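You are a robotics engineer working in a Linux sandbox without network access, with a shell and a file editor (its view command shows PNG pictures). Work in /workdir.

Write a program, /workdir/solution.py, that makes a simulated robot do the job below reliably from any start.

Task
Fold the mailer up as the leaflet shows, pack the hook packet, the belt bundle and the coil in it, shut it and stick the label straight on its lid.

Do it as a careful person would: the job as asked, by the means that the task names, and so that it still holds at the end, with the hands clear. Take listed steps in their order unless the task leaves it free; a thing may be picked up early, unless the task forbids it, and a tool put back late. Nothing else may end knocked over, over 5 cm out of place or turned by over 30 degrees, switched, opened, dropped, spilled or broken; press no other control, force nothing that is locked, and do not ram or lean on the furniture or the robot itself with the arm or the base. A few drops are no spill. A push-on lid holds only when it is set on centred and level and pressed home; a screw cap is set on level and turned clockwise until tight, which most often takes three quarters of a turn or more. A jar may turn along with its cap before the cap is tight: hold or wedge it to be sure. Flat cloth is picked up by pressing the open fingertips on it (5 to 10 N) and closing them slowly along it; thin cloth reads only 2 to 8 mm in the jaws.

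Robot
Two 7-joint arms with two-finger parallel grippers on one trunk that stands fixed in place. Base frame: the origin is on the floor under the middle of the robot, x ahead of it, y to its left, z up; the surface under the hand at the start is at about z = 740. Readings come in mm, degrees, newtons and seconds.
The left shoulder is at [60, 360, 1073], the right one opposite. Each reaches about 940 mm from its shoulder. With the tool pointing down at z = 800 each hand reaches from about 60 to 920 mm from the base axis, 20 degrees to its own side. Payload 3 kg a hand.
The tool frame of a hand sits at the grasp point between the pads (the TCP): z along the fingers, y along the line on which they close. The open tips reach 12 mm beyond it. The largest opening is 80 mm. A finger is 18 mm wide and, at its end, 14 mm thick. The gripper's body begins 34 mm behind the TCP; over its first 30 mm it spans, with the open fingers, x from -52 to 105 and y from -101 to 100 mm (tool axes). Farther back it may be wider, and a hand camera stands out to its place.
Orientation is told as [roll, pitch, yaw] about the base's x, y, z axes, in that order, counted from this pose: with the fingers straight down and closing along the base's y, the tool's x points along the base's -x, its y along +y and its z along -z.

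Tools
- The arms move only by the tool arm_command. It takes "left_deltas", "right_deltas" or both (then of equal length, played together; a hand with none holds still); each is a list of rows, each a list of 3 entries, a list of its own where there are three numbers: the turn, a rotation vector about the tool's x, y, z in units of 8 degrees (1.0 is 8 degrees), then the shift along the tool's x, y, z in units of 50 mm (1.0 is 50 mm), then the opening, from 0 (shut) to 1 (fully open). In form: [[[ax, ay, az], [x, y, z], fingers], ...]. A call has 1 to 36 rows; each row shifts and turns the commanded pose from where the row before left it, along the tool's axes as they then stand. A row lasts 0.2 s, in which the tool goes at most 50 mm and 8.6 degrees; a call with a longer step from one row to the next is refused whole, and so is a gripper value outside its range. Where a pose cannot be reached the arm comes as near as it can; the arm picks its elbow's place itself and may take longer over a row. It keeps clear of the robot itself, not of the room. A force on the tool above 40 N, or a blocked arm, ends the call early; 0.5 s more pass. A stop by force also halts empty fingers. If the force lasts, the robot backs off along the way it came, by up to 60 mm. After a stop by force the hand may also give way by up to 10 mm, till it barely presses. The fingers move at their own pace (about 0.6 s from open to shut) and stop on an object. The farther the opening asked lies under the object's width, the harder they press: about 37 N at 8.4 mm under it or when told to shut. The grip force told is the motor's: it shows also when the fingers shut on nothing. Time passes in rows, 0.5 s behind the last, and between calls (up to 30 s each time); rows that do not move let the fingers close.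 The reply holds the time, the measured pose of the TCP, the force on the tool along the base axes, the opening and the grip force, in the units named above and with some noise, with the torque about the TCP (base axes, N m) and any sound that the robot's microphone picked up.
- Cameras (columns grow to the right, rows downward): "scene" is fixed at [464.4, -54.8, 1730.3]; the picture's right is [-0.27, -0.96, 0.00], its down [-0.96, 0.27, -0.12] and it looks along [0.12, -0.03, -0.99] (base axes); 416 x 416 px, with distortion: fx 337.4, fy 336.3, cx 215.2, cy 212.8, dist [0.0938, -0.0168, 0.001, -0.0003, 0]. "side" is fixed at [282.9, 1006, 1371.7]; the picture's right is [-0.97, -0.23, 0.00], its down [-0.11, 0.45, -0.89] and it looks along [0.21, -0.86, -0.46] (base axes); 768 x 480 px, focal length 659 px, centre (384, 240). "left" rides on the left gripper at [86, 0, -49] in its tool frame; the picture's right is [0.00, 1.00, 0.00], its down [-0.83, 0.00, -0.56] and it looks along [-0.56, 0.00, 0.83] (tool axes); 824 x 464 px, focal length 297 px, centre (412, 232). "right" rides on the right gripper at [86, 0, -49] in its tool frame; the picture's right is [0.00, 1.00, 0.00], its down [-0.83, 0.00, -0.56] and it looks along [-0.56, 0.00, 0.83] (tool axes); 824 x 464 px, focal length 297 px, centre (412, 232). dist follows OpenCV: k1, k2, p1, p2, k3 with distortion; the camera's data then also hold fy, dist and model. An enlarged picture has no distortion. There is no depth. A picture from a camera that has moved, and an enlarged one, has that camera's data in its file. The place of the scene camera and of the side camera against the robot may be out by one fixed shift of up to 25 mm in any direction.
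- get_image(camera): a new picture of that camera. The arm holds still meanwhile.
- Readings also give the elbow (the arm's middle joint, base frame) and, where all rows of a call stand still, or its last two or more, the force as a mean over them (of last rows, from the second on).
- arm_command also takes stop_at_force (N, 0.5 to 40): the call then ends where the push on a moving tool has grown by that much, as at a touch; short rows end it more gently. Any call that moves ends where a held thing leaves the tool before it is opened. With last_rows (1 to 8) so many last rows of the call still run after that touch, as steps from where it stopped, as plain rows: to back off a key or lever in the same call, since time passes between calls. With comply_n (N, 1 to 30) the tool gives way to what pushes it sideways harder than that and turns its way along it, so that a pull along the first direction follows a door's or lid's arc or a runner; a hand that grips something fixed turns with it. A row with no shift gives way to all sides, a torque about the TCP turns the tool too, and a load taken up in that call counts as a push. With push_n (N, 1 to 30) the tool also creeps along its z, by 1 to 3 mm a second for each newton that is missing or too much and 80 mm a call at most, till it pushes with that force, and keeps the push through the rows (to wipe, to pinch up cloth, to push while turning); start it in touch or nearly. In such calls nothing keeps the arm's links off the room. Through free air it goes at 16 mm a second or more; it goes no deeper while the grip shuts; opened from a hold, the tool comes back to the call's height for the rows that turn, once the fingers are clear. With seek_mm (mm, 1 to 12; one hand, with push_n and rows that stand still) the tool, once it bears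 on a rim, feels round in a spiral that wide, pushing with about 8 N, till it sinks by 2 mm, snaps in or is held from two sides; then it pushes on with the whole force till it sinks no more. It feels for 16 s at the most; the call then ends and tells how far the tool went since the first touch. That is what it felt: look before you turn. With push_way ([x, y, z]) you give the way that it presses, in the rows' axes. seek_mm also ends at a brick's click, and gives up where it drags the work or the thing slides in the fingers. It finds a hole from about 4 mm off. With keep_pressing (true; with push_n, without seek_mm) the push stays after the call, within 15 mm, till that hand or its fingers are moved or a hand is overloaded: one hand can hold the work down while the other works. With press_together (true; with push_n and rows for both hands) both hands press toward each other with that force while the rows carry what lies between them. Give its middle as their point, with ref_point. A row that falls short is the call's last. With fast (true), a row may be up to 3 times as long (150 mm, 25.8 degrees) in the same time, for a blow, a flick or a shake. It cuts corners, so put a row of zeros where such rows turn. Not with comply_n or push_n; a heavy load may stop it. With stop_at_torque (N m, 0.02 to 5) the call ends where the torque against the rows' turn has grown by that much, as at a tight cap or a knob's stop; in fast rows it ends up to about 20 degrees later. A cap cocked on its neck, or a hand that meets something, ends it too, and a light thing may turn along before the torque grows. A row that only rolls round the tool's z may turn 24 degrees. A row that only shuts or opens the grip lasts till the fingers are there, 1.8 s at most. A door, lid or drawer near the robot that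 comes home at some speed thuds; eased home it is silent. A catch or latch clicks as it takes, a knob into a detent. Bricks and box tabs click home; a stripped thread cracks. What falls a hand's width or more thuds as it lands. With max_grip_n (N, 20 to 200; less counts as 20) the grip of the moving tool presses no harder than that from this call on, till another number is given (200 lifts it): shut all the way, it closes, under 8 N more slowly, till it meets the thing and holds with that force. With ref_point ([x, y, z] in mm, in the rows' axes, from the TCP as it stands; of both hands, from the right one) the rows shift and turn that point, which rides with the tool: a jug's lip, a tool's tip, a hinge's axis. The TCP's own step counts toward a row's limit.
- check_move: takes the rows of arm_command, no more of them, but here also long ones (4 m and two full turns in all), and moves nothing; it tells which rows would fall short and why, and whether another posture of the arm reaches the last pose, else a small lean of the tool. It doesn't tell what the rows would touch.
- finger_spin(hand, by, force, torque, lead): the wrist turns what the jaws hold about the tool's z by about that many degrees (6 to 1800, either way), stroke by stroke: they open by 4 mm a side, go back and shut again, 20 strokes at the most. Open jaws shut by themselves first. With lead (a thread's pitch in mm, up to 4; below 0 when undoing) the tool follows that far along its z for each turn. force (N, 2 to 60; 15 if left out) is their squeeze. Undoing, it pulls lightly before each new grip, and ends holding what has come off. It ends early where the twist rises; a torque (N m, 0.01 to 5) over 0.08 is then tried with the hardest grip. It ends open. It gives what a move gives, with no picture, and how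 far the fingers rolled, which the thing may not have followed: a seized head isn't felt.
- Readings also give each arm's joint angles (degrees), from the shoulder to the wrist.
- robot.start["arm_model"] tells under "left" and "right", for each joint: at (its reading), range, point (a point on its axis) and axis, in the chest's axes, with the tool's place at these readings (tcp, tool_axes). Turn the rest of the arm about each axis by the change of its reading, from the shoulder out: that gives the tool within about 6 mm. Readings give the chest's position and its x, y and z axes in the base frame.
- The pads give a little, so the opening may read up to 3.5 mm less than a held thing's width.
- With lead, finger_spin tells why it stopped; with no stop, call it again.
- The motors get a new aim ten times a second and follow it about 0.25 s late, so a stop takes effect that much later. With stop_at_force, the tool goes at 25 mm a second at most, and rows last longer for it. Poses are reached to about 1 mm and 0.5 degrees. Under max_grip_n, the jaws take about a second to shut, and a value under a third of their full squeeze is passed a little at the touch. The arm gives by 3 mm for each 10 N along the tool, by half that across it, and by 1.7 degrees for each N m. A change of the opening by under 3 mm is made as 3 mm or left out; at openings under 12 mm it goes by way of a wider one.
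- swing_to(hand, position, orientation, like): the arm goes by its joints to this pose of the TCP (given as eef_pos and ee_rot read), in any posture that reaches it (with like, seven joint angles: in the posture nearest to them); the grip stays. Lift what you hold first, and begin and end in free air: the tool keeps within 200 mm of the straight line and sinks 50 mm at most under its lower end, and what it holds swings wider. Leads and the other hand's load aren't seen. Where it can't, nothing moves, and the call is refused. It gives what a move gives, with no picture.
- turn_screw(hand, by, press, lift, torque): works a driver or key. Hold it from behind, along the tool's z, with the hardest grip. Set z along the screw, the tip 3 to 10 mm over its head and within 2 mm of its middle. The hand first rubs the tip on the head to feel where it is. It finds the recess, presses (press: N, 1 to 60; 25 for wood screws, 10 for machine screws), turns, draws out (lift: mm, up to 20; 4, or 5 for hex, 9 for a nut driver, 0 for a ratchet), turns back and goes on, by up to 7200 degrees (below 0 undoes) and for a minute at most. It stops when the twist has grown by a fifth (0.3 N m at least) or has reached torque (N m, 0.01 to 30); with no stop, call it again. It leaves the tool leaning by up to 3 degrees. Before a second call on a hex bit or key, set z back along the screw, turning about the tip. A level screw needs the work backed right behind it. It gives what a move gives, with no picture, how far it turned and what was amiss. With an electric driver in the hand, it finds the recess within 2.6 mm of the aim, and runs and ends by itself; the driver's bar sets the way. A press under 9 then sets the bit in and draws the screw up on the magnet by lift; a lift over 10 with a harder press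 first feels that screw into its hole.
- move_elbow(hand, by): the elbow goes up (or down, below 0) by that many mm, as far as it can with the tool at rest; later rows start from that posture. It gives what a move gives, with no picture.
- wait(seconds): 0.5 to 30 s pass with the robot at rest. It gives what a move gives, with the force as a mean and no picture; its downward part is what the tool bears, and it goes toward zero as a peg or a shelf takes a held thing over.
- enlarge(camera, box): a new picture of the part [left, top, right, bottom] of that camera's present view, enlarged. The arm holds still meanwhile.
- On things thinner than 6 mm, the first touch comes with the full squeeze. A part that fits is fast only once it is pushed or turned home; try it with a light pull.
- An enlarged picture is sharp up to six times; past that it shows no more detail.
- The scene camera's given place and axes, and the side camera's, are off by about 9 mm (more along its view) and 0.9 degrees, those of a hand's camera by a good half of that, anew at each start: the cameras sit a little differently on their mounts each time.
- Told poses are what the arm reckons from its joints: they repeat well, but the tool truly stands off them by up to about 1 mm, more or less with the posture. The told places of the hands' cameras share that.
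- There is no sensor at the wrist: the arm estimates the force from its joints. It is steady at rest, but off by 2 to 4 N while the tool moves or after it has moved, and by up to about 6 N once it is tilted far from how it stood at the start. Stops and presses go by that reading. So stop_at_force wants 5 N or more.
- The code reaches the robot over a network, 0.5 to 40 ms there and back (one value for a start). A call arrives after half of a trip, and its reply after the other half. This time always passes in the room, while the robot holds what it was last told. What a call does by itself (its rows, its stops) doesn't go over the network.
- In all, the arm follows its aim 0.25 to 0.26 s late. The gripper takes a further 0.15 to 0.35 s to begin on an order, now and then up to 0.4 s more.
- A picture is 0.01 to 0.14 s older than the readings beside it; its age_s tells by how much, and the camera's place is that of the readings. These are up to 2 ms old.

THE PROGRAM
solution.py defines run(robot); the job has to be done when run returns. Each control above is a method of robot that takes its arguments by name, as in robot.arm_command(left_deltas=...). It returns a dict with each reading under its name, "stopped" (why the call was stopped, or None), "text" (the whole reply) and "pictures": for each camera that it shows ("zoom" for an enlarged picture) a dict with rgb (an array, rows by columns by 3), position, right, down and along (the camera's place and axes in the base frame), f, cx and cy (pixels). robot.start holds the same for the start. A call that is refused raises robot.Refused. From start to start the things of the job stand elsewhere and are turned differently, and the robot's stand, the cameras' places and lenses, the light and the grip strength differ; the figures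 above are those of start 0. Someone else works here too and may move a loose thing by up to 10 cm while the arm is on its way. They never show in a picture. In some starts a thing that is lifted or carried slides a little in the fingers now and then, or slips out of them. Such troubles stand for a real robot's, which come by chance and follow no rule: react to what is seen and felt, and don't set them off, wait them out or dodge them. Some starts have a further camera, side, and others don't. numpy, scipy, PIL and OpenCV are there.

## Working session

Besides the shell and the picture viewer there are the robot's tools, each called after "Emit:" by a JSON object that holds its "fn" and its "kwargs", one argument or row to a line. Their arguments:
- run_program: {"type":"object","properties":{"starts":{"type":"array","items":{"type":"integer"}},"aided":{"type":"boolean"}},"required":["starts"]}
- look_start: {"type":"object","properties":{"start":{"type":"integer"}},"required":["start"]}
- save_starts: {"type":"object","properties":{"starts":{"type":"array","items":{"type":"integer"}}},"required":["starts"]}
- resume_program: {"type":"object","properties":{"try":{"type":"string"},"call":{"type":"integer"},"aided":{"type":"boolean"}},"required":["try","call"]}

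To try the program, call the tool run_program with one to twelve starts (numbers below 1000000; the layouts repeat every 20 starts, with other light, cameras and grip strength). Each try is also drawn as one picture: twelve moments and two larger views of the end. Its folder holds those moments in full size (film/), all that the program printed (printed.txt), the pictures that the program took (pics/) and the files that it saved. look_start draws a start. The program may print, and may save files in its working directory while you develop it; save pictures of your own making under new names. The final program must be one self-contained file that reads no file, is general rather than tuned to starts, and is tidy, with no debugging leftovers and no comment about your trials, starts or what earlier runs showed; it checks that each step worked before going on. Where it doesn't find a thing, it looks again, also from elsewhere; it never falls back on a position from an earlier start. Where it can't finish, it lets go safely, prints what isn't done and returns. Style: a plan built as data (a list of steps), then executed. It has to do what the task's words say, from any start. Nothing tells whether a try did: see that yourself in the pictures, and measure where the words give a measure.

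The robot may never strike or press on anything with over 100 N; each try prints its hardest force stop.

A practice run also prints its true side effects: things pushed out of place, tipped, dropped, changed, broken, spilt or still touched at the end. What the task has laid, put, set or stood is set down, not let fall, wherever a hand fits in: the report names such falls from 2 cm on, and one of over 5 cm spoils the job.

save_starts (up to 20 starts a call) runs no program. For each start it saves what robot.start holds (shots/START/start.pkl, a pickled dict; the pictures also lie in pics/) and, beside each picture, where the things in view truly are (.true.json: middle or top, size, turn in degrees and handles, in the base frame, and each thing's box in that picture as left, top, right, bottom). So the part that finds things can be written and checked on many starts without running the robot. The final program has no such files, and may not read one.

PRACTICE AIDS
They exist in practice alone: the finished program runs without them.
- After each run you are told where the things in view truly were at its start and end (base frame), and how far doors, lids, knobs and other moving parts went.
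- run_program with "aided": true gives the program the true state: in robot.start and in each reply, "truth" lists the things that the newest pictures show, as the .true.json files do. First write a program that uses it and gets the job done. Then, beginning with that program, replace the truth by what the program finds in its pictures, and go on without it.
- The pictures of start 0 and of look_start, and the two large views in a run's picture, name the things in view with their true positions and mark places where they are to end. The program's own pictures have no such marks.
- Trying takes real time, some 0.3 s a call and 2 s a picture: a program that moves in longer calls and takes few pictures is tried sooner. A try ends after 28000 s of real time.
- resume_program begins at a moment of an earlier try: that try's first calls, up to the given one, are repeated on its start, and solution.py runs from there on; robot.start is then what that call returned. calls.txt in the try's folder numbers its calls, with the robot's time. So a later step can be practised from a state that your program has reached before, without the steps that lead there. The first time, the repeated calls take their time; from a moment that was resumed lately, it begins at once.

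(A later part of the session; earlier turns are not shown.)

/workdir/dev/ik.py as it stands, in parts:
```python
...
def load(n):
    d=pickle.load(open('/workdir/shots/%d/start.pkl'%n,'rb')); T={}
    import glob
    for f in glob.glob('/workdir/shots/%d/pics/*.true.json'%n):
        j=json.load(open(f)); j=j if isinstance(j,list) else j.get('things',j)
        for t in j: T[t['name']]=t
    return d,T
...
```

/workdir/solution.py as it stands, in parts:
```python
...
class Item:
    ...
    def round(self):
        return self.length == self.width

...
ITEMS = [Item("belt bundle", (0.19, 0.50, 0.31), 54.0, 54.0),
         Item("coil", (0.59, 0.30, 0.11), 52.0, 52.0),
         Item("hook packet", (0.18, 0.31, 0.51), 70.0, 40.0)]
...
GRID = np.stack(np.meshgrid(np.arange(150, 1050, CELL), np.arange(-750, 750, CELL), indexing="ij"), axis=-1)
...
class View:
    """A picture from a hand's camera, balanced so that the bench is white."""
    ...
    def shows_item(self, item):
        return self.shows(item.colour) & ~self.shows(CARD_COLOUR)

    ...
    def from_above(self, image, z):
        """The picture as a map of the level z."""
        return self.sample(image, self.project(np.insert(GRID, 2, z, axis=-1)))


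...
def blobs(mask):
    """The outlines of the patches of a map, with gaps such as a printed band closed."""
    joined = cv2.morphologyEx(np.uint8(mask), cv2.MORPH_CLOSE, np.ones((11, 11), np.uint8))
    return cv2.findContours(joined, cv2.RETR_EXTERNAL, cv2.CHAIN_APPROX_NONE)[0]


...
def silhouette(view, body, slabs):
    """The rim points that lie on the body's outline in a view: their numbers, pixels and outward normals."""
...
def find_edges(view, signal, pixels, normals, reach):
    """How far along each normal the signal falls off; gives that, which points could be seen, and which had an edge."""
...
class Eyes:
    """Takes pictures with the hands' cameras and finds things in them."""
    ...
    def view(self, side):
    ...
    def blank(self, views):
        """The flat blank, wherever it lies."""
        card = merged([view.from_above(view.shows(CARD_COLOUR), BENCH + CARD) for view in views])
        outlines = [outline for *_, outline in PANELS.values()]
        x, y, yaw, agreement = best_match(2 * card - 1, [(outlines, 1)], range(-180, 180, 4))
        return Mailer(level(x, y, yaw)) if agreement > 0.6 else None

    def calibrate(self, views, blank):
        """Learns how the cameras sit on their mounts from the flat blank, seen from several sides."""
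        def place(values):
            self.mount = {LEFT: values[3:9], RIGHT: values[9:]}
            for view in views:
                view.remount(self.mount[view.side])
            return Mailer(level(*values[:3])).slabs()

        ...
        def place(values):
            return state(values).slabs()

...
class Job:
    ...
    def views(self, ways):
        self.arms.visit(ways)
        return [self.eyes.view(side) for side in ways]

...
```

```bash
cd /workdir; sed -n 476,500p solution.py; sed -n 533,634p solution.py; sed -n 714,802p solution.py; sed -n 1283,1337p solution.py; sed -n 1776,1862p solution.py
```

```text
@dataclass(frozen=True)
class Item:
    """A thing to pack: its colour as shares of red, green and blue, and its size."""
    name: str
    colour: tuple
    length: float
    width: float

    @property
    def round(self):
        return self.length == self.width

    @property
    def grip(self):
        """The height of the fingertips over the item's foot."""
        return 4.0 if self.round else 7.0

    @property
    def body(self):
        outline = circle(self.width / 2) if self.round else rectangle(self.length / 2, self.width / 2)
        return Body([outline], ITEM_HEIGHT, 3.0)


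class View:
    """A picture from a hand's camera, balanced so that the bench is white."""

    def __init__(self, picture, side, cast, mount, robot_parts):
        self.side, self.focal, self.centre = side, picture["f"], np.array([picture["cx"], picture["cy"]]) - 0.5
        axes = np.column_stack([picture[name] for name in ("right", "down", "along")])
        self.told = Frame(np.array(picture["position"], float), Rotation.from_matrix(axes).as_matrix())
        self.remount(mount)
        rgb = np.asarray(picture["rgb"], np.float32) / cast
        if "dist" in picture:
            lens = np.array([[self.focal, 0, self.centre[0]], [0, picture["fy"], self.centre[1]], [0, 0, 1]])
            square = np.where(np.diag([0, 1, 0]), self.focal, lens)
            rgb = cv2.undistort(rgb, lens, np.array(picture["dist"]), None, square)
        smooth = cv2.GaussianBlur(rgb, (0, 0), 1.0)
        self.chroma = smooth / (smooth.sum(axis=-1, keepdims=True) + 1e-3) - 1 / 3
        white = np.percentile(smooth.mean(axis=-1)[norm(self.chroma) < 0.04], 80)
        self.rgb = (rgb / white).astype(np.float32)
        self.level = (smooth.mean(axis=-1) / white).astype(np.float32)
        self.clear = 1 - self.covered(robot_parts, 1)

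    def remount(self, mount):
        """Corrects the camera's place by a shift and a rotation vector in its own axes."""
        self.frame = Frame(self.told.point(mount[:3]), self.told.axes @ turn(mount[3:]))

    def project(self, points):
        local = self.frame.local(points)
        return self.centre + self.focal * local[..., :2] / np.maximum(local[..., 2:], 1.0)

    def hull(self, points):
        """The outline in the picture of what lies ahead of the camera of a convex cloud."""
        points = points[self.frame.local(points)[:, 2] > 15]
        return cv2.convexHull(self.project(points).astype(np.float32))[:, 0] if len(points) > 2 else np.empty((0, 2))

    def covered(self, clouds, shrink):
        mask = np.zeros(np.array(self.level.shape) // shrink, np.uint8)
        for hull in filter(len, map(self.hull, clouds)):
            cv2.fillConvexPoly(mask, np.round(((hull + 0.5) / shrink - 0.5) * 16).astype(np.int32), 1, shift=4)
        return mask

    def shows(self, colour):
        """Which pixels have this colour."""
        hue = np.array(colour) - 1 / 3
        share = self.chroma @ hue / (hue @ hue)
        astray = norm(self.chroma - share[..., None] * hue) / norm(hue)
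        return (share > 0.55) & (share < 2.0) & (astray < 0.4 * share) & (self.level > 0.12)

    def shows_item(self, item):
        return self.shows(item.colour) & ~self.shows(CARD_COLOUR)

    def shows_bench(self):
        return (norm(self.chroma) < 0.04) & (self.level > 0.55)

    def tint(self, colour):
        """How much of this colour each pixel holds; what is grey holds none."""
        hue = np.array(colour) - 1 / 3
        return (self.rgb @ (hue / (hue @ hue) / 2)).astype(np.float32)

    def sample(self, image, pixels):
        """The picture's values at these pixels; not a number outside it and where the robot is in the way."""
        image = np.where(self.clear, image, np.nan).astype(np.float32)
        return cv2.remap(image, pixels.astype(np.float32), None, cv2.INTER_LINEAR, borderValue=np.nan)

    def from_above(self, image, z):
        """The picture as a map of the level z."""
        return self.sample(image, self.project(np.insert(GRID, 2, z, axis=-1)))


def merged(maps):
    """The mean of several maps where any of them has a value."""
    count = np.isfinite(maps).sum(axis=0)
    return np.where(count > 0, np.nansum(maps, axis=0) / np.maximum(count, 1), np.nan).astype(np.float32)


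def blobs(mask):
    """The outlines of the patches of a map, with gaps such as a printed band closed."""
    joined = cv2.morphologyEx(np.uint8(mask), cv2.MORPH_CLOSE, np.ones((11, 11), np.uint8))
    return cv2.findContours(joined, cv2.RETR_EXTERNAL, cv2.CHAIN_APPROX_NONE)[0]


def best_match(evidence, parts, yaws):
    """Slides and turns a pattern over a map; gives x, y, yaw and the agreement of the part that agrees least.

    Each part is a list of outlines and the sign that the map should have within them."""
    half = int(max(norm(np.vstack(outlines)).max() for outlines, _ in parts) / CELL) + 1

    def agreement(outlines, sign, yaw):
        mask = np.zeros((2 * half + 1, 2 * half + 1), np.float32)
        for outline in outlines:
            cells = np.array(outline) @ about_z(yaw)[:2, :2].T / CELL + half
            cv2.fillPoly(mask, [np.round(cells[:, ::-1]).astype(np.int32)], sign)
        return cv2.filter2D(np.nan_to_num(evidence), -1, mask / abs(mask).sum(), borderType=cv2.BORDER_CONSTANT)

    best = (-np.inf,)
    for yaw in yaws:
        score = np.min([agreement(*part, yaw) for part in parts], axis=0)
        cell = np.unravel_index(score.argmax(), score.shape)
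        best = max(best, (score[cell], *GRID[cell], yaw))
    return (*best[1:], best[0])


# ---------------------------------------------------------------- fitting outlines

class Eyes:
    """Takes pictures with the hands' cameras and finds things in them."""

    def __init__(self, arms):
        self.arms = arms
        self.mount = {side: np.zeros(6) for side in HANDS}
        self.cast = {}

    def view(self, side):
        picture = self.arms.picture(HANDS[side])
        if side not in self.cast:
            rgb = np.asarray(picture["rgb"], np.float32).reshape(-1, 3)
            pale = (rgb.sum(axis=1) > np.median(rgb.sum(axis=1))) & (rgb.min(axis=1) > 0.72 * rgb.max(axis=1))
            self.cast[side] = np.median(rgb[pale], axis=0)
        parts = [Frame(*self.arms.pose(hand)).point(part) for hand in HANDS
                 for part in hand_parts(self.arms.width(hand))[:4 if hand == side else None]]
        return View(picture, side, self.cast[side], self.mount[side], parts)

    def blank(self, views):
        """The flat blank, wherever it lies."""
        card = merged([view.from_above(view.shows(CARD_COLOUR), BENCH + CARD) for view in views])
        outlines = [outline for *_, outline in PANELS.values()]
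        x, y, yaw, agreement = best_match(2 * card - 1, [(outlines, 1)], range(-180, 180, 4))
        return Mailer(level(x, y, yaw)) if agreement > 0.6 else None

    def calibrate(self, views, blank):
        """Learns how the cameras sit on their mounts from the flat blank, seen from several sides."""
        def place(values):
            self.mount = {LEFT: values[3:9], RIGHT: values[9:]}
            for view in views:
                view.remount(self.mount[view.side])
            return Mailer(level(*values[:3])).slabs()

        start = [*blank.frame.origin[:2], blank.frame.yaw, *self.mount[LEFT], *self.mount[RIGHT]]
        values, share = fit_edges(views, [view.tint(CARD_COLOUR) for view in views], BLANK, place, start,
                                  [20, 20, 5] + [3, 3, 3, 0.4, 0.4, 0.4] * 2, (16, 10, 6, 4, 2.5, 2.5))
        place(values)
        return Mailer(level(*values[:3])) if share > 0.7 else None

    def mailer(self, views, guess, doubts, shift=6.0):
        """The mailer near a guess, with the creases in doubts free by about so many degrees; and how well it fits."""
        def state(values):
            return Mailer(level(*values[:3]), {**guess.folds, **dict(zip(doubts, values[3:]))})

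        def place(values):
            return state(values).slabs()

        start = [*guess.frame.origin[:2], guess.frame.yaw, *[guess.angle(crease) for crease in doubts]]
        spread = [shift, shift, shift / 3, *doubts.values()]
        refine = partial(fit_edges, views, [view.tint(CARD_COLOUR) for view in views], BLANK, place,
                         fit_areas(views, CARD_COLOUR, BLANK, place, start, spread))
        values, share = refine(spread)
        if doubts:
            stiff, stiff_share = refine(spread[:3] + [0.05] * len(doubts))
            if stiff_share > share + 0.02:
                values, share = stiff, stiff_share
        return state(values), share

    def item(self, views, item):
        """The frame under the middle of an item, its first axis along the item's length; None if it is not seen."""
        z, found = BENCH + ITEM_HEIGHT / 2, []
        for view in views:
            colour = view.from_above(view.shows_item(item), z)
            ground = view.from_above(view.shows_bench() | view.shows(CARD_COLOUR), z)
            for blob in blobs(colour > 0.5):
                (column, row), sides, angle = cv2.minAreaRect(blob)
                middle = GRID[0, 0] + CELL * np.array([row, column])
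                ring = abs(norm(GRID - middle) - 0.5 * item.length - 25) < CELL
                misfit = norm(CELL * np.sort(sides) - [item.width, item.length])
                alone = np.nansum(ground[ring]) > 0.5 * max(np.isfinite(ground[ring]).sum(), 0.3 * ring.sum())
                if misfit < 24 and alone:
                    found.append((misfit, *middle, (90 if sides[0] > sides[1] else 0) - angle))
        fits = [fit_edges(views, [view.tint(item.colour) for view in views], item.body, lambda trial: [level(*trial)],
                          start, [8, 8, 15], (6, 4, 2.5)) for _, *start in sorted(found)[:3]]
        values, share = max(fits, key=lambda fit: fit[1], default=(None, 0))
        return level(*values) if share > 0.3 else None

    def contents(self, view, box):
        """The items of which a fair part shows on the floor of the box, each with the frame under its middle."""
        floor, found = (abs(box.local(np.insert(GRID, 2, BENCH, axis=-1))[..., :2]) < (97, 54)).all(axis=-1), {}
        for item in ITEMS:
            colour, tint = (view.from_above(image, BENCH + CARD + ITEM_HEIGHT)
                            for image in (view.shows_item(item), view.tint(item.colour)))
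            colour = floor & (colour > 0.5) & (tint > 1.7 * np.nanmedian(tint[floor]))
            blob = max(blobs(colour), key=cv2.contourArea, default=None)
            if blob is not None and cv2.contourArea(cv2.convexHull(blob)) * CELL ** 2 > 0.35 * item.length * item.width:
                found[item] = level(*GRID[0, 0] + CELL * np.flip(cv2.minEnclosingCircle(blob)[0]), box.yaw + 90)
        return found

def closing(start, end=0):
    """Openings for shutting the hand in steps, so that one finger can be kept in place meanwhile."""
    return [*np.arange(start - 10, end + 15, -10.0), end]


def lift_front(job):
    """Gets the flat front wall into the right hand.

    A finger reaches down past the overhanging edge and lifts it while the left hand backs the blank's far end;
    the hand then leans until the edge rests on that finger, and shuts."""
    arms, frame, place, low = job.arms, job.mailer.frame, job.flat_place, job.stop_height
    edge = panel_point("front", (FRONT_PINCH.spot[0], -122, -CARD / 2), job.mailer.folds)

    def stop(frame, slack, z, rows=1):
        return frame.way((-106 - max(slack, 0), 222 + slack, z), tool(-90, 12, -90), 0, at=(9, 0, TIP), rows=rows)

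    def lip(frame, slack, z, lean, depth, gap=OPEN, rows=1):
        spot = (edge[0], edge[1] - slack, max(z, edge[2]))
        return finger_way(frame, NEAR, spot, tool(0, lean, -90), gap, depth, rows)

    arms.travel({LEFT: [stop(frame, 8, z) for z in (130, 9)], RIGHT: [lip(frame, 6, z, 10, 6) for z in (130, 12)]})
    arms.work({RIGHT: [lip(frame, 5, 0, 10, 6), lip(frame, 0, 0, 10, 6)]})
    arms.work({LEFT: [stop(frame, 8, 6, 2), stop(frame, 6, low + 0.5, 5), stop(frame, 0, low + 0.5, 4),
                      stop(frame, -7.5, low, 10), Way()]})
    job.stop_height = max(low - 0.6, -0.7)
    if edge[2] < 12 and (arms.give(LEFT) - arms.give(RIGHT)) @ frame.axes[:, 1] < 2.8:
        raise Failed("the finger slips over the blank's far edge")
    arms.work({RIGHT: [lip(frame, -1, 50, 20, 6, rows=7)]})
    job.mailer.frame = place
    arms.work({LEFT: [stop(frame, -7.5, low + 1, 3), stop(place, -7.5, low + 1, 14)],
               RIGHT: [Way(), lip(place, -1, 50, 48, 6)]})
    arms.work({LEFT: [stop(place, -7.5, low + 0.5)], RIGHT: [lip(place, -1, 50, 48, 20, rows=6)]})
    arms.work({RIGHT: [lip(place, -1, 58, 48, 20, gap, 3) for gap in closing(OPEN)] + [Way(rows=4)]})
    arms.travel({LEFT: [stop(place, 15, 5), stop(place, 15, 150), place.way((-260, 120, 220), tool(-130))]})
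    arms.check_grip(RIGHT)
    job.stop_height = low


def fold_front(job):
    """Folds the front wall well over, so that it springs back to nearly upright."""
    arms, place, angle = job.arms, job.flat_place, job.mailer.angle("front")
    if angle > 35:
        job.doubts["front"] = 12.0
        arms.take(RIGHT, FRONT_PINCH.way(job.mailer.frame, {"front": max(angle, 48)}, 72))
    elif angle > 12 or at_edge(job):
        lift_front(job)
    else:
        return slide_blank(job)
    job.mailer.frame = place
    job.expect({"front": 77})
    arms.work({RIGHT: [FRONT_PINCH.way(place, {"front": fold}, rows=3) for fold in (60, 75, 90, 105, 118, 128)]})
    arms.wait(9)
    arms.work({RIGHT: [FRONT_PINCH.way(place, {"front": fold}, rows=2) for fold in (110, 95, 80)]})
    arms.leave(RIGHT, 40)

class Step:
    """Something to do, the check that it is done, the arms' postures for it, and how often to try.

    The job may still come off after a step that is not vital has failed."""
    name: str
    act: Callable
    done: Callable
    postures: dict
    tries: int = 3
    look: Callable = Job.look
    vital: bool = True


def folded_to(least, *creases):
    return lambda job: all(job.mailer.angle(crease) >= least for crease in creases)


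def wall_stands(job, side):
    return side in job.locked and job.mailer.angle(("outer", side)) > 78


def packing(item):
    return [Step(f"pack the {item.name}", partial(pack, item=item), lambda job: item in job.packed,
                 {LEFT: ELBOW_OUT}, tries=5, look=look_inside),
            Step("keep the side walls free", draw_in, lambda job: not strays(job),
                 {LEFT: ELBOW_OUT, RIGHT: ELBOW_UP}, look=look_inside, vital=False)]


BOTH_UP = {LEFT: ELBOW_UP, RIGHT: ELBOW_UP}
PLAN = [
    Step("find everything", survey, lambda job: job.spot is not None, {}, tries=2),
    Step("move the loose things aside", clear_the_way, way_is_clear, {LEFT: ELBOW_OUT}, tries=5),
    Step("slide the blank to the bench's edge", slide_blank, at_edge, BOTH_UP, tries=8),
    Step("fold the front wall up", fold_front, folded_to(65, "front"), BOTH_UP, tries=14),
    Step("fold the back wall up", fold_back, folded_to(80, "back"), {LEFT: ELBOW_UP, RIGHT: ELBOW_OUT}),
    *[Step(f"fold the {HANDS[side]} ears in", partial(fold_ears, side=side),
           folded_to(EAR_IN, ("front ear", side), ("back ear", side)), {side: ELBOW_IN, -side: ELBOW_OUT})
      for side in (LEFT, RIGHT)],
    *[Step(f"roll and lock the {HANDS[side]} wall", partial(fold_side, side=side),
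           partial(wall_stands, side=side), {side: ELBOW_UP, -side: ELBOW_OUT}, tries=4)
      for side in (RIGHT, LEFT)],
    *[step for item in ITEMS for step in packing(item)],
    Step("fold the left wing in", partial(fold_wing, side=LEFT), folded_to(84, ("wing", LEFT)),
         {LEFT: ELBOW_UP, RIGHT: ELBOW_OUT}),
    Step("fold the right wing in", partial(fold_wing, side=RIGHT), folded_to(84, ("wing", RIGHT)),
         {LEFT: ELBOW_IN, RIGHT: ELBOW_UP}),
    Step("fold the tuck flap", fold_flap, folded_to(32, "flap"), {LEFT: ELBOW_IN, RIGHT: ELBOW_OUT}),
    Step("shut the lid", shut_lid, lambda job: job.shut and job.mailer.angle("lid") > 78,
         {LEFT: ELBOW_IN, RIGHT: ELBOW_OUT}, tries=4),
    Step("stick the label on", stick_label, lambda job: job.labelled, {RIGHT: ELBOW_OUT},
         tries=4, look=look_at_label),
]


def carry_out(job, step):
    """Acts and looks until the step's check holds; raises Failed if it never does."""
    postures = step.postures
    for _ in range(step.tries):
        if step.done(job):
            return
        earlier = [dict(job.mailer.folds)] if job.mailer else []
        try:
            for side, posture in postures.items():
                job.arms.swing(side, posture)
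            step.act(job)
        except (Failed, job.arms.robot.Refused) as reason:
            print(f"Trouble at '{step.name}': {reason}")
            job.let_go()
            job.earlier = earlier
            if BLOCKED in str(reason):
                postures = BOTH_UP if postures is step.postures else step.postures
        if job.mailer:
            step.look(job)
    if step.vital and not step.done(job):
        raise Failed("the check does not hold")


def run(robot):
    job = Job(robot)
    for index, step in enumerate(PLAN):
        try:
            carry_out(job, step)
        except (Failed, robot.Refused) as reason:
            job.let_go()
            print(f"Gave up ({reason}). Not done: {'; '.join(rest.name for rest in PLAN[index:])}.")
            return
    print("The mailer is folded, packed, shut and labelled.")
```

View /workdir/runs/116_start170/pics/020_left.png

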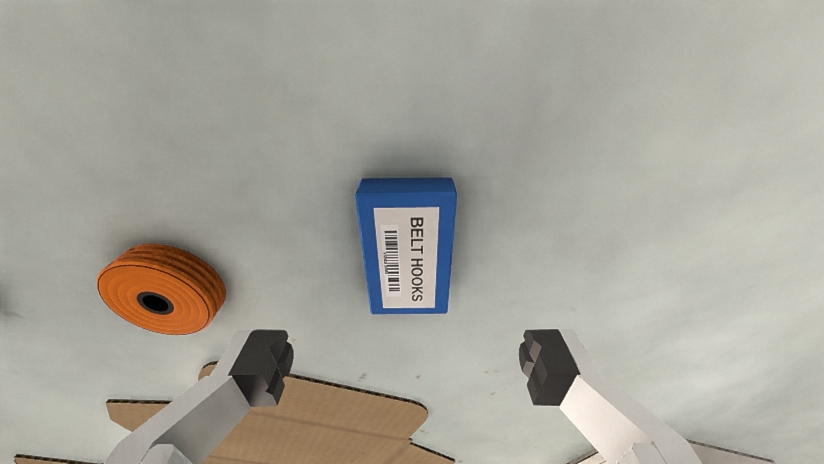

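```bash
cd /workdir; ls runs/116_start165/pics | grep png | tr '\n' ' '; echo; ls runs/116_start165/film; ls *.py; grep -c . runs/116_start165/calls.txt
```

```text
000_left.png 000_right.png 000_scene.png 000_side.png 002_left.png 003_right.png 006_left.png 007_right.png 010_left.png 011_right.png 014_left.png 015_right.png 020_left.png 031_left.png 041_left.png 052_left.png 053_right.png 059_left.png 060_right.png 066_left.png 067_right.png 088_left.png 089_right.png 110_left.png 111_right.png 131_left.png 132_right.png 153_left.png 154_right.png 171_left.png 172_right.png 189_left.png 190_right.png 209_left.png 210_right.png 228_left.png 229_right.png 245_left.png 246_right.png 266_left.png 267_right.png 283_left.png 284_right.png 303_left.png 304_right.png 322_left.png 323_right.png 339_left.png 340_right.png 
00_0s.png
01_48s.png
02_77s.png
03_101s.png
04_135s.png
05_189s.png
06_257s.png
07_331s.png
08_417s.png
09_526s.png
10_691s.png
11_833s.png
solution.py
294
```

```bash
cd /workdir; cat runs/116_start170/pics/020_left.json; mkdir -p /tmp/w; cat > /tmp/w/rep.py <<'E'
import sys, json, numpy as np, cv2
sys.path.insert(0,'/workdir')
import solution as S
from PIL import Image
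def pic(run,name):
    d=json.load(open(f'{run}/pics/{name}.json')); d['rgb']=np.array(Image.open(f'{run}/pics/{name}.png').convert('RGB')); return d
run='/workdir/runs/116_start170'
rgb=np.asarray(pic(run,'002_left')['rgb'],np.float32).reshape(-1,3)
pale=(rgb.sum(1)>np.median(rgb.sum(1)))&(rgb.min(1)>0.72*rgb.max(1)); cast=np.median(rgb[pale],0); print(cast)
item=[i for i in S.ITEMS if 'hook' in i.name][0]; print(item)
for n in ('020_left','022_left','025_left'):
    v=S.View(pic(run,n),S.LEFT,cast,np.zeros(6),[])
    print(n,S.Eyes(None).item([v],item))
    colour=v.from_above(v.shows_item(item),S.BENCH+S.ITEM_HEIGHT/2)
    for b in S.blobs(colour>0.5):
        r=cv2.minAreaRect(b); print('  blob',S.CELL*np.sort(r[1]))
    if n=='020_left':
        print(v.chroma[250,362]+1/3,v.chroma[250,445]+1/3,v.chroma[185,400]+1/3,v.chroma[200,400]+1/3,v.chroma[310,400]+1/3)
        Image.fromarray(np.uint8(v.shows_item(item))*255).save('/tmp/w/m.png')
E
python /tmp/w/rep.py; grep -n "^ITEMS" -A4 solution.py
```

```text
{"position": [462.4, 340.6, 857.3], "right": [0.8753, 0.4837, -0.0015], "down": [0.3995, -0.7214, 0.5657], "along": [0.2725, -0.4957, -0.8246], "f": 296.7, "cx": 412.0, "cy": 232.0, "age_s": 0.039}[200. 200. 190.]
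Item(name='hook packet', colour=(0.18, 0.31, 0.51), length=70.0, width=40.0)
020_left Frame(origin=array([502.8891651 , 263.15595953, 740.3       ]), axes=array([[ 0.49614972,  0.86823698,  0.        ],
       [-0.86823698,  0.49614972, -0.        ],
       [-0.        ,  0.        ,  1.        ]]))
  blob [41.80839062 80.07600784]
[0.24957961 0.3164496  0.4333838 ] [0.15853618 0.30374914 0.53696305] [0.17275898 0.30836266 0.5178543 ] [0.15755524 0.30193156 0.53973174] [0.1888365  0.3009172  0.50955445]
022_left Frame(origin=array([501.20532444, 262.18819475, 740.3       ]), axes=array([[ 0.48976685,  0.87185345,  0.        ],
       [-0.87185345,  0.48976685, -0.        ],
       [-0.        ,  0.        ,  1.        ]]))
  blob [42.00811386 72.36078739]
025_left Frame(origin=array([502.81279911, 263.02343961, 740.3       ]), axes=array([[ 0.49937109,  0.8663882 ,  0.        ],
       [-0.8663882 ,  0.49937109, -0.        ],
       [-0.        ,  0.        ,  1.        ]]))
  blob [41.55162811 80.31248093]
502:ITEMS = [Item("belt bundle", (0.19, 0.50, 0.31), 54.0, 54.0),
503-         Item("coil", (0.59, 0.30, 0.11), 52.0, 52.0),
504-         Item("hook packet", (0.18, 0.31, 0.51), 70.0, 40.0)]
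505-CARD_COLOUR = (0.41, 0.333, 0.257)
506-BLANK = Body([outline for *_, outline in PANELS.values()], CARD, 6.0, dark_edges=True)
```

```bash
cd /workdir; sed -n 66,135p runs/116_start165/calls.txt | cut -c1-200 | tr '\n' ';'; python - <<'E'
from PIL import Image
r='/workdir/runs/116_start165/'
ims=[Image.open(r+p).convert('RGB') for p in ('pics/067_right.png','pics/089_right.png','pics/111_right.png','pics/340_right.png')]
W=Image.new('RGB',(1648,928))
for i,m in enumerate(ims): W.paste(m,(824*(i%2),464*(i//2)))
W.save('/tmp/w/f165.png')
E
sed -n 241,335p solution.py; sed -n 884,896p solution.py; grep -n "FRONT_PINCH =" -A2 solution.py; sed -n 400,420p solution.py
```

```text
66 174.0 s arm_command;67 176.6 s arm_command;68 176.6 s get_image;69 176.7 s get_image;70 189.1 s swing_to;71 191.0 s swing_to;72 195.8 s arm_command;73 196.7 s arm_command;74 201.6 s arm_command;75 203.5 s arm_command;76 207.4 s arm_command;77 209.2 s arm_command;78 214.7 s arm_command;79 218.4 s arm_command;80 219.8 s arm_command;81 221.8 s arm_command;82 223.3 s arm_command;83 225.0 s arm_command;84 227.4 s arm_command;85 229.9 s arm_command;86 229.9 s get_image;87 230.0 s get_image;88 235.6 s swing_to;89 239.1 s swing_to;90 243.8 s arm_command;91 244.7 s arm_command;92 249.7 s arm_command;93 251.7 s arm_command;94 255.6 s arm_command;95 257.3 s arm_command;96 262.9 s arm_command;97 266.6 s arm_command;98 267.5 s arm_command;99 268.4 s arm_command;100 273.5 s arm_command;101 275.4 s arm_command;102 277.7 s arm_command;103 280.3 s arm_command;104 280.3 s get_image;105 280.4 s get_image;106 293.2 s swing_to;107 294.5 s swing_to;108 299.0 s arm_command;109 299.9 s arm_command;110 304.8 s arm_command;111 306.8 s arm_command;112 310.7 s arm_command;113 312.4 s arm_command;114 317.9 s arm_command;115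 321.7 s arm_command;116 323.4 s arm_command;117 324.9 s arm_command;118 326.8 s arm_command;119 330.9 s arm_command;120 332.7 s arm_command;121 333.8 s swing_to;122 338.0 s swing_to;123 338.0 s get_image;124 338.1 s get_image;125 341.1 s swing_to;126 341.9 s swing_to;127 346.8 s arm_command;128 347.7 s arm_command;129 352.6 s arm_command;130 354.5 s arm_command;131 358.4 s arm_command;132 360.2 s arm_command;133 365.7 s arm_command;134 369.6 s arm_command;135 373.6 s arm_command;    def play(self, rows, **options):
        """Sends rows of poses in one call; gives the reason if it was stopped."""
        for side, poses in rows.items():
            options[f"{HANDS[side]}_deltas"] = deltas = []
            for point, axes, gap in poses:
                before, before_axes = self.aim[side]
                deltas.append([(turn_of(before_axes.T @ axes) / 8).tolist(),
                               (before_axes.T @ (point - before) / 50).tolist(), float(np.clip(gap / OPEN, 0, 1))])
                self.aim[side], self.gap[side] = (point, axes), gap
        stopped = self.note(self.robot.arm_command(**options))["stopped"]
        if stopped:
            self.aim = {side: self.pose(side) for side in HANDS}
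        return stopped

    def lost_touch(self, stopped):
        """Whether a stop only tells that something has left fingers that stand apart."""
        return SNAP in stopped and any(f"{HANDS[side]} hand" in stopped and self.gap[side] > 20 for side in HANDS)

    def send(self, paths, despite=(), **options):
        """Plays the paths, going on a few times after stops of the given kinds; gives the reason if it ends early."""
        rows, resumed = self.poses(paths), 0
        while count := max(map(len, rows.values())):
            resting = {side: [(*self.aim[side], self.gap[side])] * count for side in HANDS}
            stopped = self.play({side: poses[:36] for side, poses in rows.items()}, **options)
            if not stopped:
                rows = {side: poses[36:] for side, poses in rows.items()}
            elif resumed < (10 if self.lost_touch(stopped) else 3 * any(kind in stopped for kind in despite)):
                rows, done, resumed = {**resting, **rows}, int(re.search(r"row (\d+)", stopped)[1]), resumed + 1
                rejoin = self.poses({side: [Way(*poses[done - 1], rows=4)] for side, poses in rows.items()})
                rows = {side: rejoin[side] + poses[done:] for side, poses in rows.items()}
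            else:
                return stopped
        return None

    def work(self, paths, despite=(JOLT,)):
        """A move that touches things on its way; card that snaps over may jolt the hand."""
        stopped = self.send(paths, despite)
        if stopped:
            raise Failed(stopped)

    def travel(self, paths):
        """A move that ends in free air, where the hands have to arrive."""
        self.work({side: [uncramped(side, way) for way in path] for side, path in paths.items()}, despite=())
        goals = {side: Way(*self.aim[side]) for side in paths}
        for attempt in range(3):
            late = [side for side in paths if self.miss(side) > 1.8]
            if not late:
                return
            if attempt:
                self.aim.update({side: self.pose(side) for side in late})
            self.work({side: [goals[side], Way()] for side in late}, despite=())
        if any(self.miss(side) > 4 for side in paths):
            raise Failed("a hand did not get where it was sent")

    def swing(self, side, posture):
        """Goes to the hand's aim by the joints, in the posture nearest to the given one."""
        point, axes = self.aim[side]
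        angles = Rotation.from_matrix(axes @ TOOL_DOWN).as_euler("xyz", degrees=True)
        with suppress(self.robot.Refused):
            self.note(self.robot.swing_to(hand=HANDS[side], position=point.tolist(),
                                          orientation=angles.tolist(), like=list(posture)))

    def visit(self, ways):
        """Goes to waypoints high over the bench; an arm that has wound itself up swings there anew."""
        ways = {side: uncramped(side, way) for side, way in ways.items()}
        self.send({side: [way, Way()] for side, way in ways.items()})
        for side, way in ways.items():
            if norm(self.pose(side)[0] - way.point) > 15:
                self.aim[side] = (way.point, way.axes)
                self.swing(side, ELBOW_UP)
                self.aim[side] = self.pose(side)

    def bear_down(self, side, give=5.5):
        """Lowers a hand until its arm gives by so many mm, at about 3 N each; returns the pose in which it rests."""
        for _ in range(4):
            missing = give - self.give(side)[2]
            if missing < 1:
                break
            self.work({side: [Way(self.aim[side][0] - missing * UP, rows=4)]})
        return Way(self.aim[side][0] + give * UP, self.aim[side][1])

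    def take(self, side, way):
        """Comes in along the fingers and shuts them on card."""
        self.travel({side: [way.back(80), way]})
        self.work({side: [Way(gap=20, rows=3), Way(gap=0, rows=5)]})
        self.check_grip(side)

    def check_grip(self, side):
        if self.width(side) < 1.2:
            raise Failed("there is no card in the fingers")

    def leave(self, side, gap=30, distance=70):
        """Opens the fingers and draws them back."""
        self.work({side: [Way(gap=gap, rows=4)]})
        self.travel({side: [Way(*self.aim[side]).back(distance)]})
    def place(self):
        """Where the mailer is worked on."""
        return level(*self.spot, -90)

    @property
    def flat_place(self):
        """The same as long as the lid lies flat and needs room."""
        return level(min(self.spot[0], max(self.back - 300, self.edge + 70)), self.spot[1], -90)

    @property
    def edge_place(self):
        return level(self.edge - OVERHANG + 122, self.spot[1], -90)

1277:FRONT_PINCH = Pinch("front", (40, -103), 90, 0)
1278-WING_PINCH = Pinch(("wing", LEFT), (-129, 188), -25, -115)
1279-FLAP_PINCH = Pinch("flap", (52, 270), -90, 0)


def edgewise(inward, camera):
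    """Tool axes that lie in a panel's plane, with the fingers and the camera at these headings."""
    x, z = np.array([*ray(camera), 0]), np.array([*ray(inward), 0])
    return np.column_stack([x, np.cross(z, x), z])


@dataclass(frozen=True)
class Pinch:
    """A hold on a panel: the fingertips' place and the headings of fingers and camera, all as in the flat blank."""
    panel: object
    spot: tuple
    inward: float
    camera: float

    def way(self, frame, folds, gap=0, rows=1):
        axes = folded(self.panel, folds)[0] @ edgewise(self.inward, self.camera)
        return frame.way(panel_point(self.panel, [*self.spot, 0], folds), axes, gap, rows=rows)
```

View /tmp/w/f165.png

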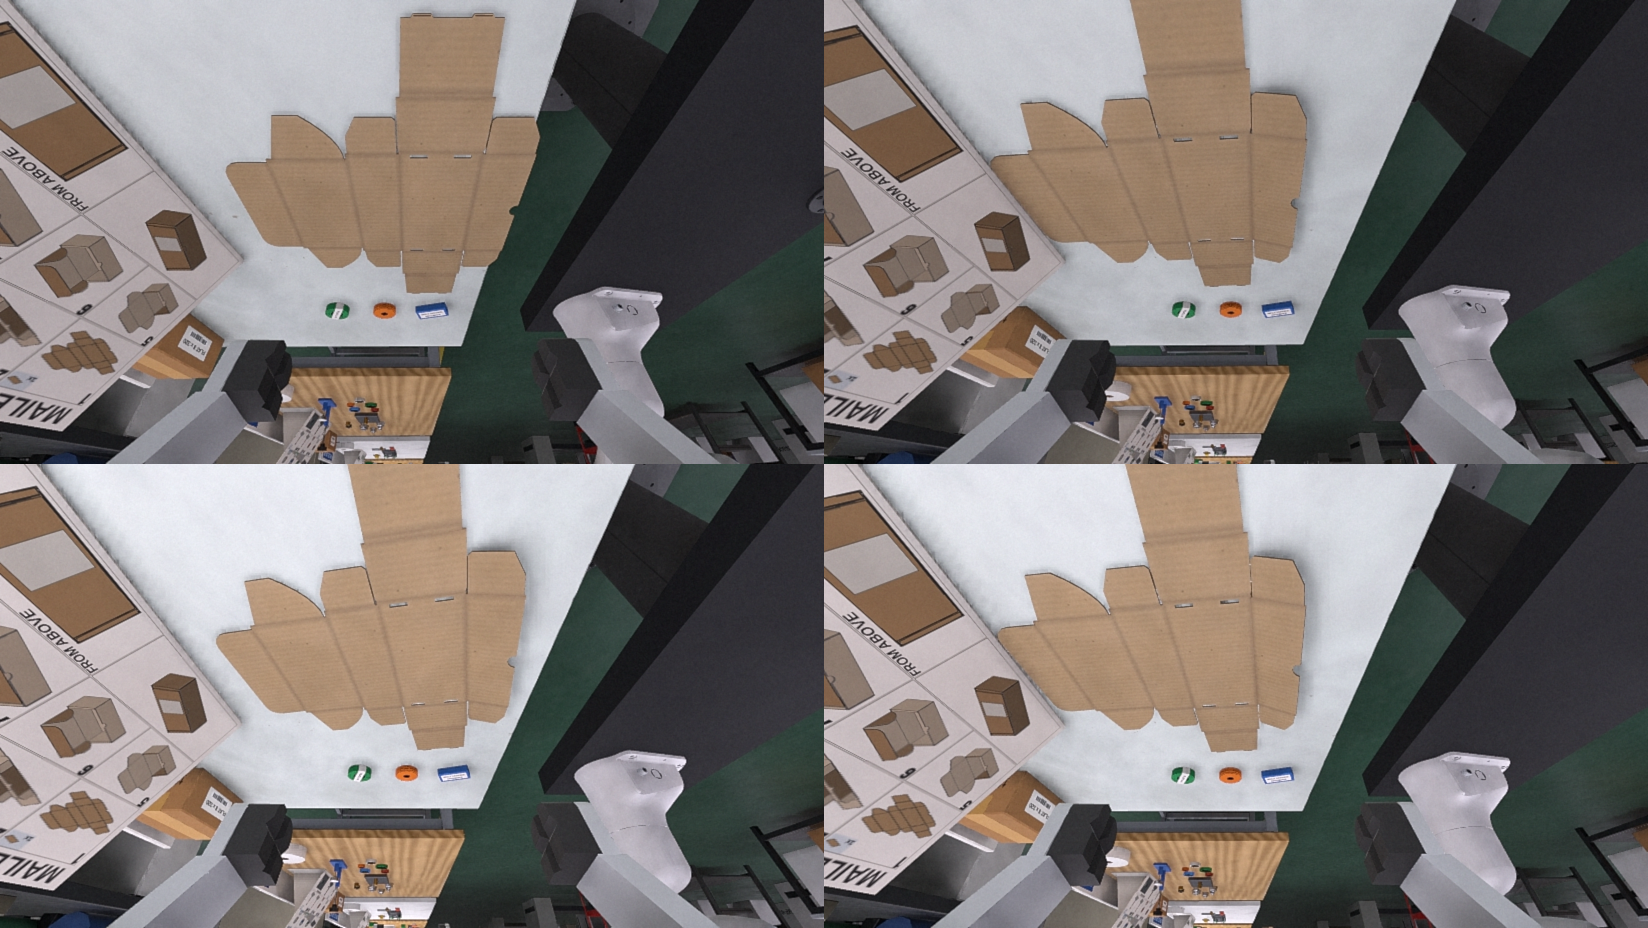

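```bash
cd /workdir; sed -n 519,531p solution.py; sed -n 635,693p solution.py; sed -n 972,991p solution.py; cat > /tmp/w/rep2.py <<'E'
import sys, json, numpy as np, cv2
sys.path.insert(0,'/workdir')
import solution as S
from PIL import Image
run='/workdir/runs/116_start170'
def pic(name):
    d=json.load(open(f'{run}/pics/{name}.json')); d['rgb']=np.array(Image.open(f'{run}/pics/{name}.png').convert('RGB')); return d
def pose(p):
    A=np.column_stack([p[k] for k in ('right','down','along')])
    C=np.column_stack([[0,1,0],[-0.83,0,-0.56],[-0.56,0,0.83]]); 
    from scipy.spatial.transform import Rotation as R
    T=R.from_matrix(A@np.linalg.inv(C)).as_matrix()
    return np.array(p['position'])-T@[86,0,-49],T
class A:
    def __init__(s): s.p={}; s.next=None
    def picture(s,c): return pic(s.next)
    def pose(s,h): return s.p[h]
    def width(s,h): return 80.
a=A(); e=S.Eyes(a); views=[]
for l,r in (('002_left','003_right'),('006_left','007_right'),('010_left','011_right'),('014_left','015_right')):
    a.p={S.LEFT:pose(pic(l)),S.RIGHT:pose(pic(r))}
    a.next=l; views.append(e.view(S.LEFT)); a.next=r; views.append(e.view(S.RIGHT))
b=e.calibrate(views,e.blank(views)); print(b.frame.origin,b.frame.yaw,{k:v.round(2) for k,v in e.mount.items()})
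item=S.ITEMS[2]
print('survey',e.item(views,item).origin)
for n in ('020_left','022_left','025_left','027_left'):
    a.p[S.LEFT]=pose(pic(n)); a.next=n; v=e.view(S.LEFT)
    f=e.item([v],item); print(n,f and (f.origin.round(1),round(f.yaw,1)))
    colour=v.from_above(v.shows_item(item),S.BENCH+S.ITEM_HEIGHT/2)
    for bl in S.blobs(colour>0.5):
        r=cv2.minAreaRect(bl); print('  blob',S.CELL*np.sort(r[1]), S.GRID[0,0]+S.CELL*np.array(r[0][::-1]))
    if n=='020_left':
        im=pic(n)['rgb'].copy(); im[v.clear==0]//=3; im[v.shows_item(item)]=(255,0,255)
        Image.fromarray(im).save('/tmp/w/m.png')
E
python /tmp/w/rep2.py
```

```text
def box_points(*spans):
    return np.stack(np.meshgrid(*[np.linspace(low, high, 4) for low, high in spans]), axis=-1).reshape(-1, 3)


def hand_parts(gap):
    """The fingers, body and camera of a hand as clouds of points in its tool frame."""
    finger = [box_points((-10, 10), (gap / 2 - 1, gap / 2 + 15), (-7, 13)),
              box_points((-11, 11), (gap / 2 + 2, gap / 2 + 27), (-36, -5))]
    return finger + [part * [1, -1, 1] for part in finger] + [
        box_points((-32, 32), (-103, 103), (-102, -34)),
        box_points((-55, 55), (-55, 55), (-300, -45)),
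        box_points((60, 106), (-16, 16), (-130, -35))]

def silhouette(view, body, slabs):
    """The rim points that lie on the body's outline in a view: their numbers, pixels and outward normals."""
    pixels = view.project(body.rim_points(slabs))
    ahead = view.project(body.rim_points(slabs, 1.0)) - pixels
    across = ahead[:, ::-1] * [1, -1] / np.maximum(norm(ahead), 1e-6)[:, None]
    normals = np.stack([across, -across])
    probes = pixels + np.multiply.outer([0.1, 2.0, 4.0], normals)
    free = np.ones(probes.shape[:-1], bool)
    for index, (corners, slab) in enumerate(zip(body.corners, slabs)):
        if body.dark_edges:
            face = body.thickness * (slab.local(view.frame.origin)[2] > 0)
            corners = corners[corners[:, 2] == face]
            free &= (body.owner != index) | (body.rim[:, 2] == face)
        hull = view.hull(slab.point(corners))
        if len(hull) > 2:
            outward = (np.roll(hull, -1, axis=0) - hull)[:, ::-1] * [1, -1]
            free &= (probes @ outward.T > (hull * outward).sum(axis=1)).any(axis=-1)
    way, numbers = np.nonzero(free.all(axis=0))
    return numbers, pixels[numbers], normals[way, numbers]


def find_edges(view, signal, pixels, normals, reach):
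    """How far along each normal the signal falls off; gives that, which points could be seen, and which had an edge."""
    steps = np.arange(-reach - 2, reach + 2.1, 0.5)
    profile = view.sample(signal, pixels[:, None] + steps[:, None] * normals[:, None])
    seen = np.isfinite(profile).all(axis=1)
    profile = np.nan_to_num(profile)
    inside, outside, steps = profile[:, :-6], profile[:, 6:], steps[3:-3]
    fall, rows = inside - outside, np.arange(len(pixels))
    at = 1 + np.argmax((fall * (outside < 0.6 * inside) / (1 + 0.5 * (steps / reach) ** 2))[:, 1:-1], axis=1)
    before, peak, after = (fall[rows, at + k] for k in (-1, 0, 1))
    offset = steps[at] + 0.5 * np.clip((after - before) / np.maximum(4 * peak - 2 * before - 2 * after, 1e-6), -1, 1)
    return offset, seen, seen & (peak > 0.17) & (outside[rows, at] < 0.6 * inside[rows, at])


def fit_edges(views, signals, body, place, start, spread, reaches=(8, 4, 2.5)):
    """Adjusts values until the body's outline lies on the edges in the views.

    place(values) gives the body's slabs, and spread how far each value is likely to be from its start.
    Gives the values and the share of the visible outline that lies on an edge."""
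    values = start = np.array(start, float)
    for reach in reaches:
        slabs, targets, visible = place(values), [], 0
        for view, signal in zip(views, signals):
            numbers, pixels, normals = silhouette(view, body, slabs)
            if len(numbers):
                offset, seen, found = find_edges(view, signal, pixels, normals, reach)
                visible += seen.sum()
                targets.append((view, numbers[found], normals[found], ((pixels * normals).sum(axis=1) + offset)[found]))

        def misses(trial):
            points = body.rim_points(place(trial))
            return np.concatenate([(view.project(points[numbers]) * normals).sum(axis=1) - line
                                   for view, numbers, normals, line in targets] + [(trial - start) / spread])

        values = least_squares(misses, values, loss="soft_l1", f_scale=reach / 8, x_scale=spread, max_nfev=15).x
    return values, (abs(misses(values)[:-len(values)]) < 1.5).sum() / max(visible, 30)


def survey(job):
    """Finds the blank, the things to pack, the label and the bounds of the free bench."""
    eyes, views = job.eyes, []
    for count, (x, y, camera, tilt) in enumerate(SURVEY, 1):
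        views += job.views({side: lookout(level(x, -side * y, 0), (0, 0, 0), -side * camera, tilt, 420)
                            for side in HANDS})
        blank = count >= 3 and eyes.blank(views)
        job.mailer = blank and eyes.calibrate(views, blank)
        if job.mailer:
            job.edge, job.bare = eyes.front_edge(views), eyes.bare(views)
            job.label = eyes.label(views, job.edge)
            job.items = {item: eyes.item(views, item) for item in ITEMS}
            if job.label and all(job.items.values()):
                job.back = eyes.back_limit(views, job.mailer, job.items.values())
                job.feeder = job.label.point(np.insert(along_outline(FEEDER, 20)[0], 2, 0, axis=1))
                job.spot = choose_spot(job)
                return
    raise Failed("not everything was found")


[ 540.86723752 -161.97177876  740.3       ] 5.202603172041415 {-1: array([ 2.36, -3.14,  0.03,  0.12, -0.04,  0.35]), 1: array([-0.4 , -6.35,  5.56, -0.24,  0.39,  0.28])}
survey [504.83812887 265.81482516 740.3       ]
020_left None
  blob [41.03682518 77.94569016] [503.01887512 266.81610107]
022_left (array([503.3, 266.4, 740.3]), np.float64(-61.2))
  blob [41.03682518 72.36078739] [503.10146332 266.16760254]
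025_left None
  blob [40.93145847 78.76204967] [503.11546326 266.42318726]
027_left (array([503.4, 266.4, 740.3]), np.float64(-60.5))
  blob [41.03682518 72.60361671] [503.37265015 266.17935181]
```

View /tmp/w/m.png

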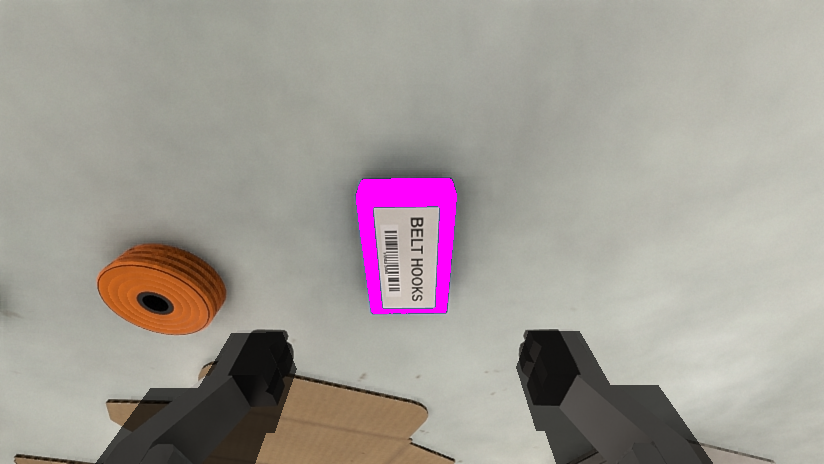

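```bash
cd /workdir; grep -n "^LEFT\|^HANDS" solution.py; cat >> /tmp/w/rep2.py <<'E'
orig=S.fit_edges
def spy(views, signals, body, place, start, spread, reaches=(8,4,2.5)):
    v,s=orig(views,signals,body,place,start,spread,reaches)
    for view,sig in zip(views,signals):
        nums,px,nr=S.silhouette(view,body,place(v))
        off,seen,found=S.find_edges(view,sig,px,nr,6)
        print('   start',np.round(start,1),'fit',v.round(1),'share',round(s,2),'n',seen.sum(),'found',found.sum(),'off',np.percentile(off[found],[10,50,90]).round(1))
    return v,s
S.fit_edges=spy
for n in ('020_left','022_left','025_left','030_left'):
    a.p[S.LEFT]=pose(pic(n)); a.next=n; print(n); e.item([e.view(S.LEFT)],item)
E
python /tmp/w/rep2.py | tail -9; grep -n "fit_edges" solution.py; grep -n "\.item(" solution.py; sed -n 1101,1153p solution.py
```

```text
14:LEFT, RIGHT = -1, 1
15:HANDS = {LEFT: "left", RIGHT: "right"}
  blob [41.03682518 72.60361671] [503.37265015 266.17935181]
020_left
   start [503.  266.8 -60.9] fit [502.9 267.3 -61. ] share 0.24 n 72 found 70 off [-5.5 -2.2 -0. ]
022_left
   start [503.1 266.2 -60.9] fit [503.3 266.4 -61.2] share 0.96 n 72 found 72 off [-1.3 -0.9 -0.6]
025_left
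   start [503.1 266.4 -60.3] fit [502.8 267.1 -60.6] share 0.26 n 72 found 70 off [-5.4 -2.1  0. ]
030_left
   start [503.4 266.5 -60.9] fit [502.9 267.3 -61.1] share 0.22 n 72 found 70 off [-5.5 -2.1 -0.1]
670:def fit_edges(views, signals, body, place, start, spread, reaches=(8, 4, 2.5)):
748:        values, share = fit_edges(views, [view.tint(CARD_COLOUR) for view in views], BLANK, place, start,
763:        refine = partial(fit_edges, views, [view.tint(CARD_COLOUR) for view in views], BLANK, place,
786:        fits = [fit_edges(views, [view.tint(item.colour) for view in views], item.body, lambda trial: [level(*trial)],
811:        values, share = fit_edges(views, [view.level - 0.3 for view in views], LABEL,
820:        values, share = fit_edges(views, [1 - view.tint(CARD_COLOUR) for view in views], LABEL, place,
983:            job.items = {item: eyes.item(views, item) for item in ITEMS}
1179:        frame = job.eyes.item(views, item)
1193:        before, seen = job.items[item], job.eyes.item([job.eyes.view(LEFT)], item)
def in_the_way(job):
    """A test for points on the bench: would a thing there be hit by the blank or by the hands that fold it?"""
    frames = [frame for _, *leg in plan_slide(job) for frame in between(leg, 50)]

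    def test(points, margin=0.0):
        swept = np.min([distance_to(zone, frame, points) for frame in frames for zone in BLANK_ZONES], axis=0)
        return (swept < 50 + margin) | (distance_to(WORK_ZONE, job.place, points) < margin)
    return test


def way_is_clear(job):
    return not in_the_way(job)(np.array([frame.origin for frame in job.items.values()])).any()


def clear_the_way(job):
    """Moves the things that are in the way to the nearest bare places on the left."""
    arms, blocked = job.arms, in_the_way(job)
    cells = GRID[::4, ::4]
    roomy = cv2.distanceTransform(np.uint8(job.bare), cv2.DIST_L2, 5)[::4, ::4] * CELL > 45
    places = cells[roomy & (cells[..., 0] < min(700, job.back - 80)) & (cells[..., 1] > job.spot[1])]
    places = places[~blocked(places, 12.0) & (norm(places - SHOULDERS[LEFT][:2]) > 320)]
    for item in sorted(ITEMS, key=lambda item: -job.items[item].origin[1]):
        if blocked(job.items[item].origin):
            frame = pick(job, item)
            room = np.min([norm(places - job.items[other].origin[:2]) for other in ITEMS if other != item], axis=0)
            goal = min(zip(norm(places - frame.origin[:2]) + 10 * np.maximum(105 - room, 0), map(tuple, places)))[1]
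            job.items[item] = goal = level(*goal, frame.yaw)
            held = Way(*arms.aim[LEFT])
            arms.travel({LEFT: [frame.carrying(held, goal)]})
            check_item(job, item)
            arms.work({LEFT: [frame.carrying(held, goal.moved(0, 0, 0.5 - CARRY), rows=8)]})
            arms.leave(LEFT, item.width + 18, 60)


def room_for_hand(job, hand):
    """How far the mailer is from the body of a hand that stands on the bench, its camera along the first axis."""
    standing = BLANK.rim_points(job.mailer.slabs())
    return min(distance_to(zone, hand, standing[standing[:, 2] > BENCH + 35]).min(initial=100)
               for zone in (((-50, 31), (-101, 101)), ((0, 105), (-16, 16))))


def hand_for(job, item):
    """That frame for taking an item, turned so that the fingers have room and the hand keeps off the mailer."""
    frame, others = job.items[item], np.array([job.items[other].origin for other in ITEMS if other != item])

    def cost(camera):
        hand = level(*frame.origin[:2], camera)
        fingers = distance_to(((-9, 9), (-item.width / 2 - 25, item.width / 2 + 25)), hand, others).min() - 35
        return max(0, 10 - fingers) + max(0, 20 - room_for_hand(job, hand)) + 0.02 * abs(camera - 135)

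    cameras = range(0, 250, 15) if item.round else [frame.yaw + turns * 180 for turns in (-1, 0, 1, 2)]
    return level(*frame.origin[:2], min((camera for camera in cameras if -10 <= camera <= 260), key=cost))
```

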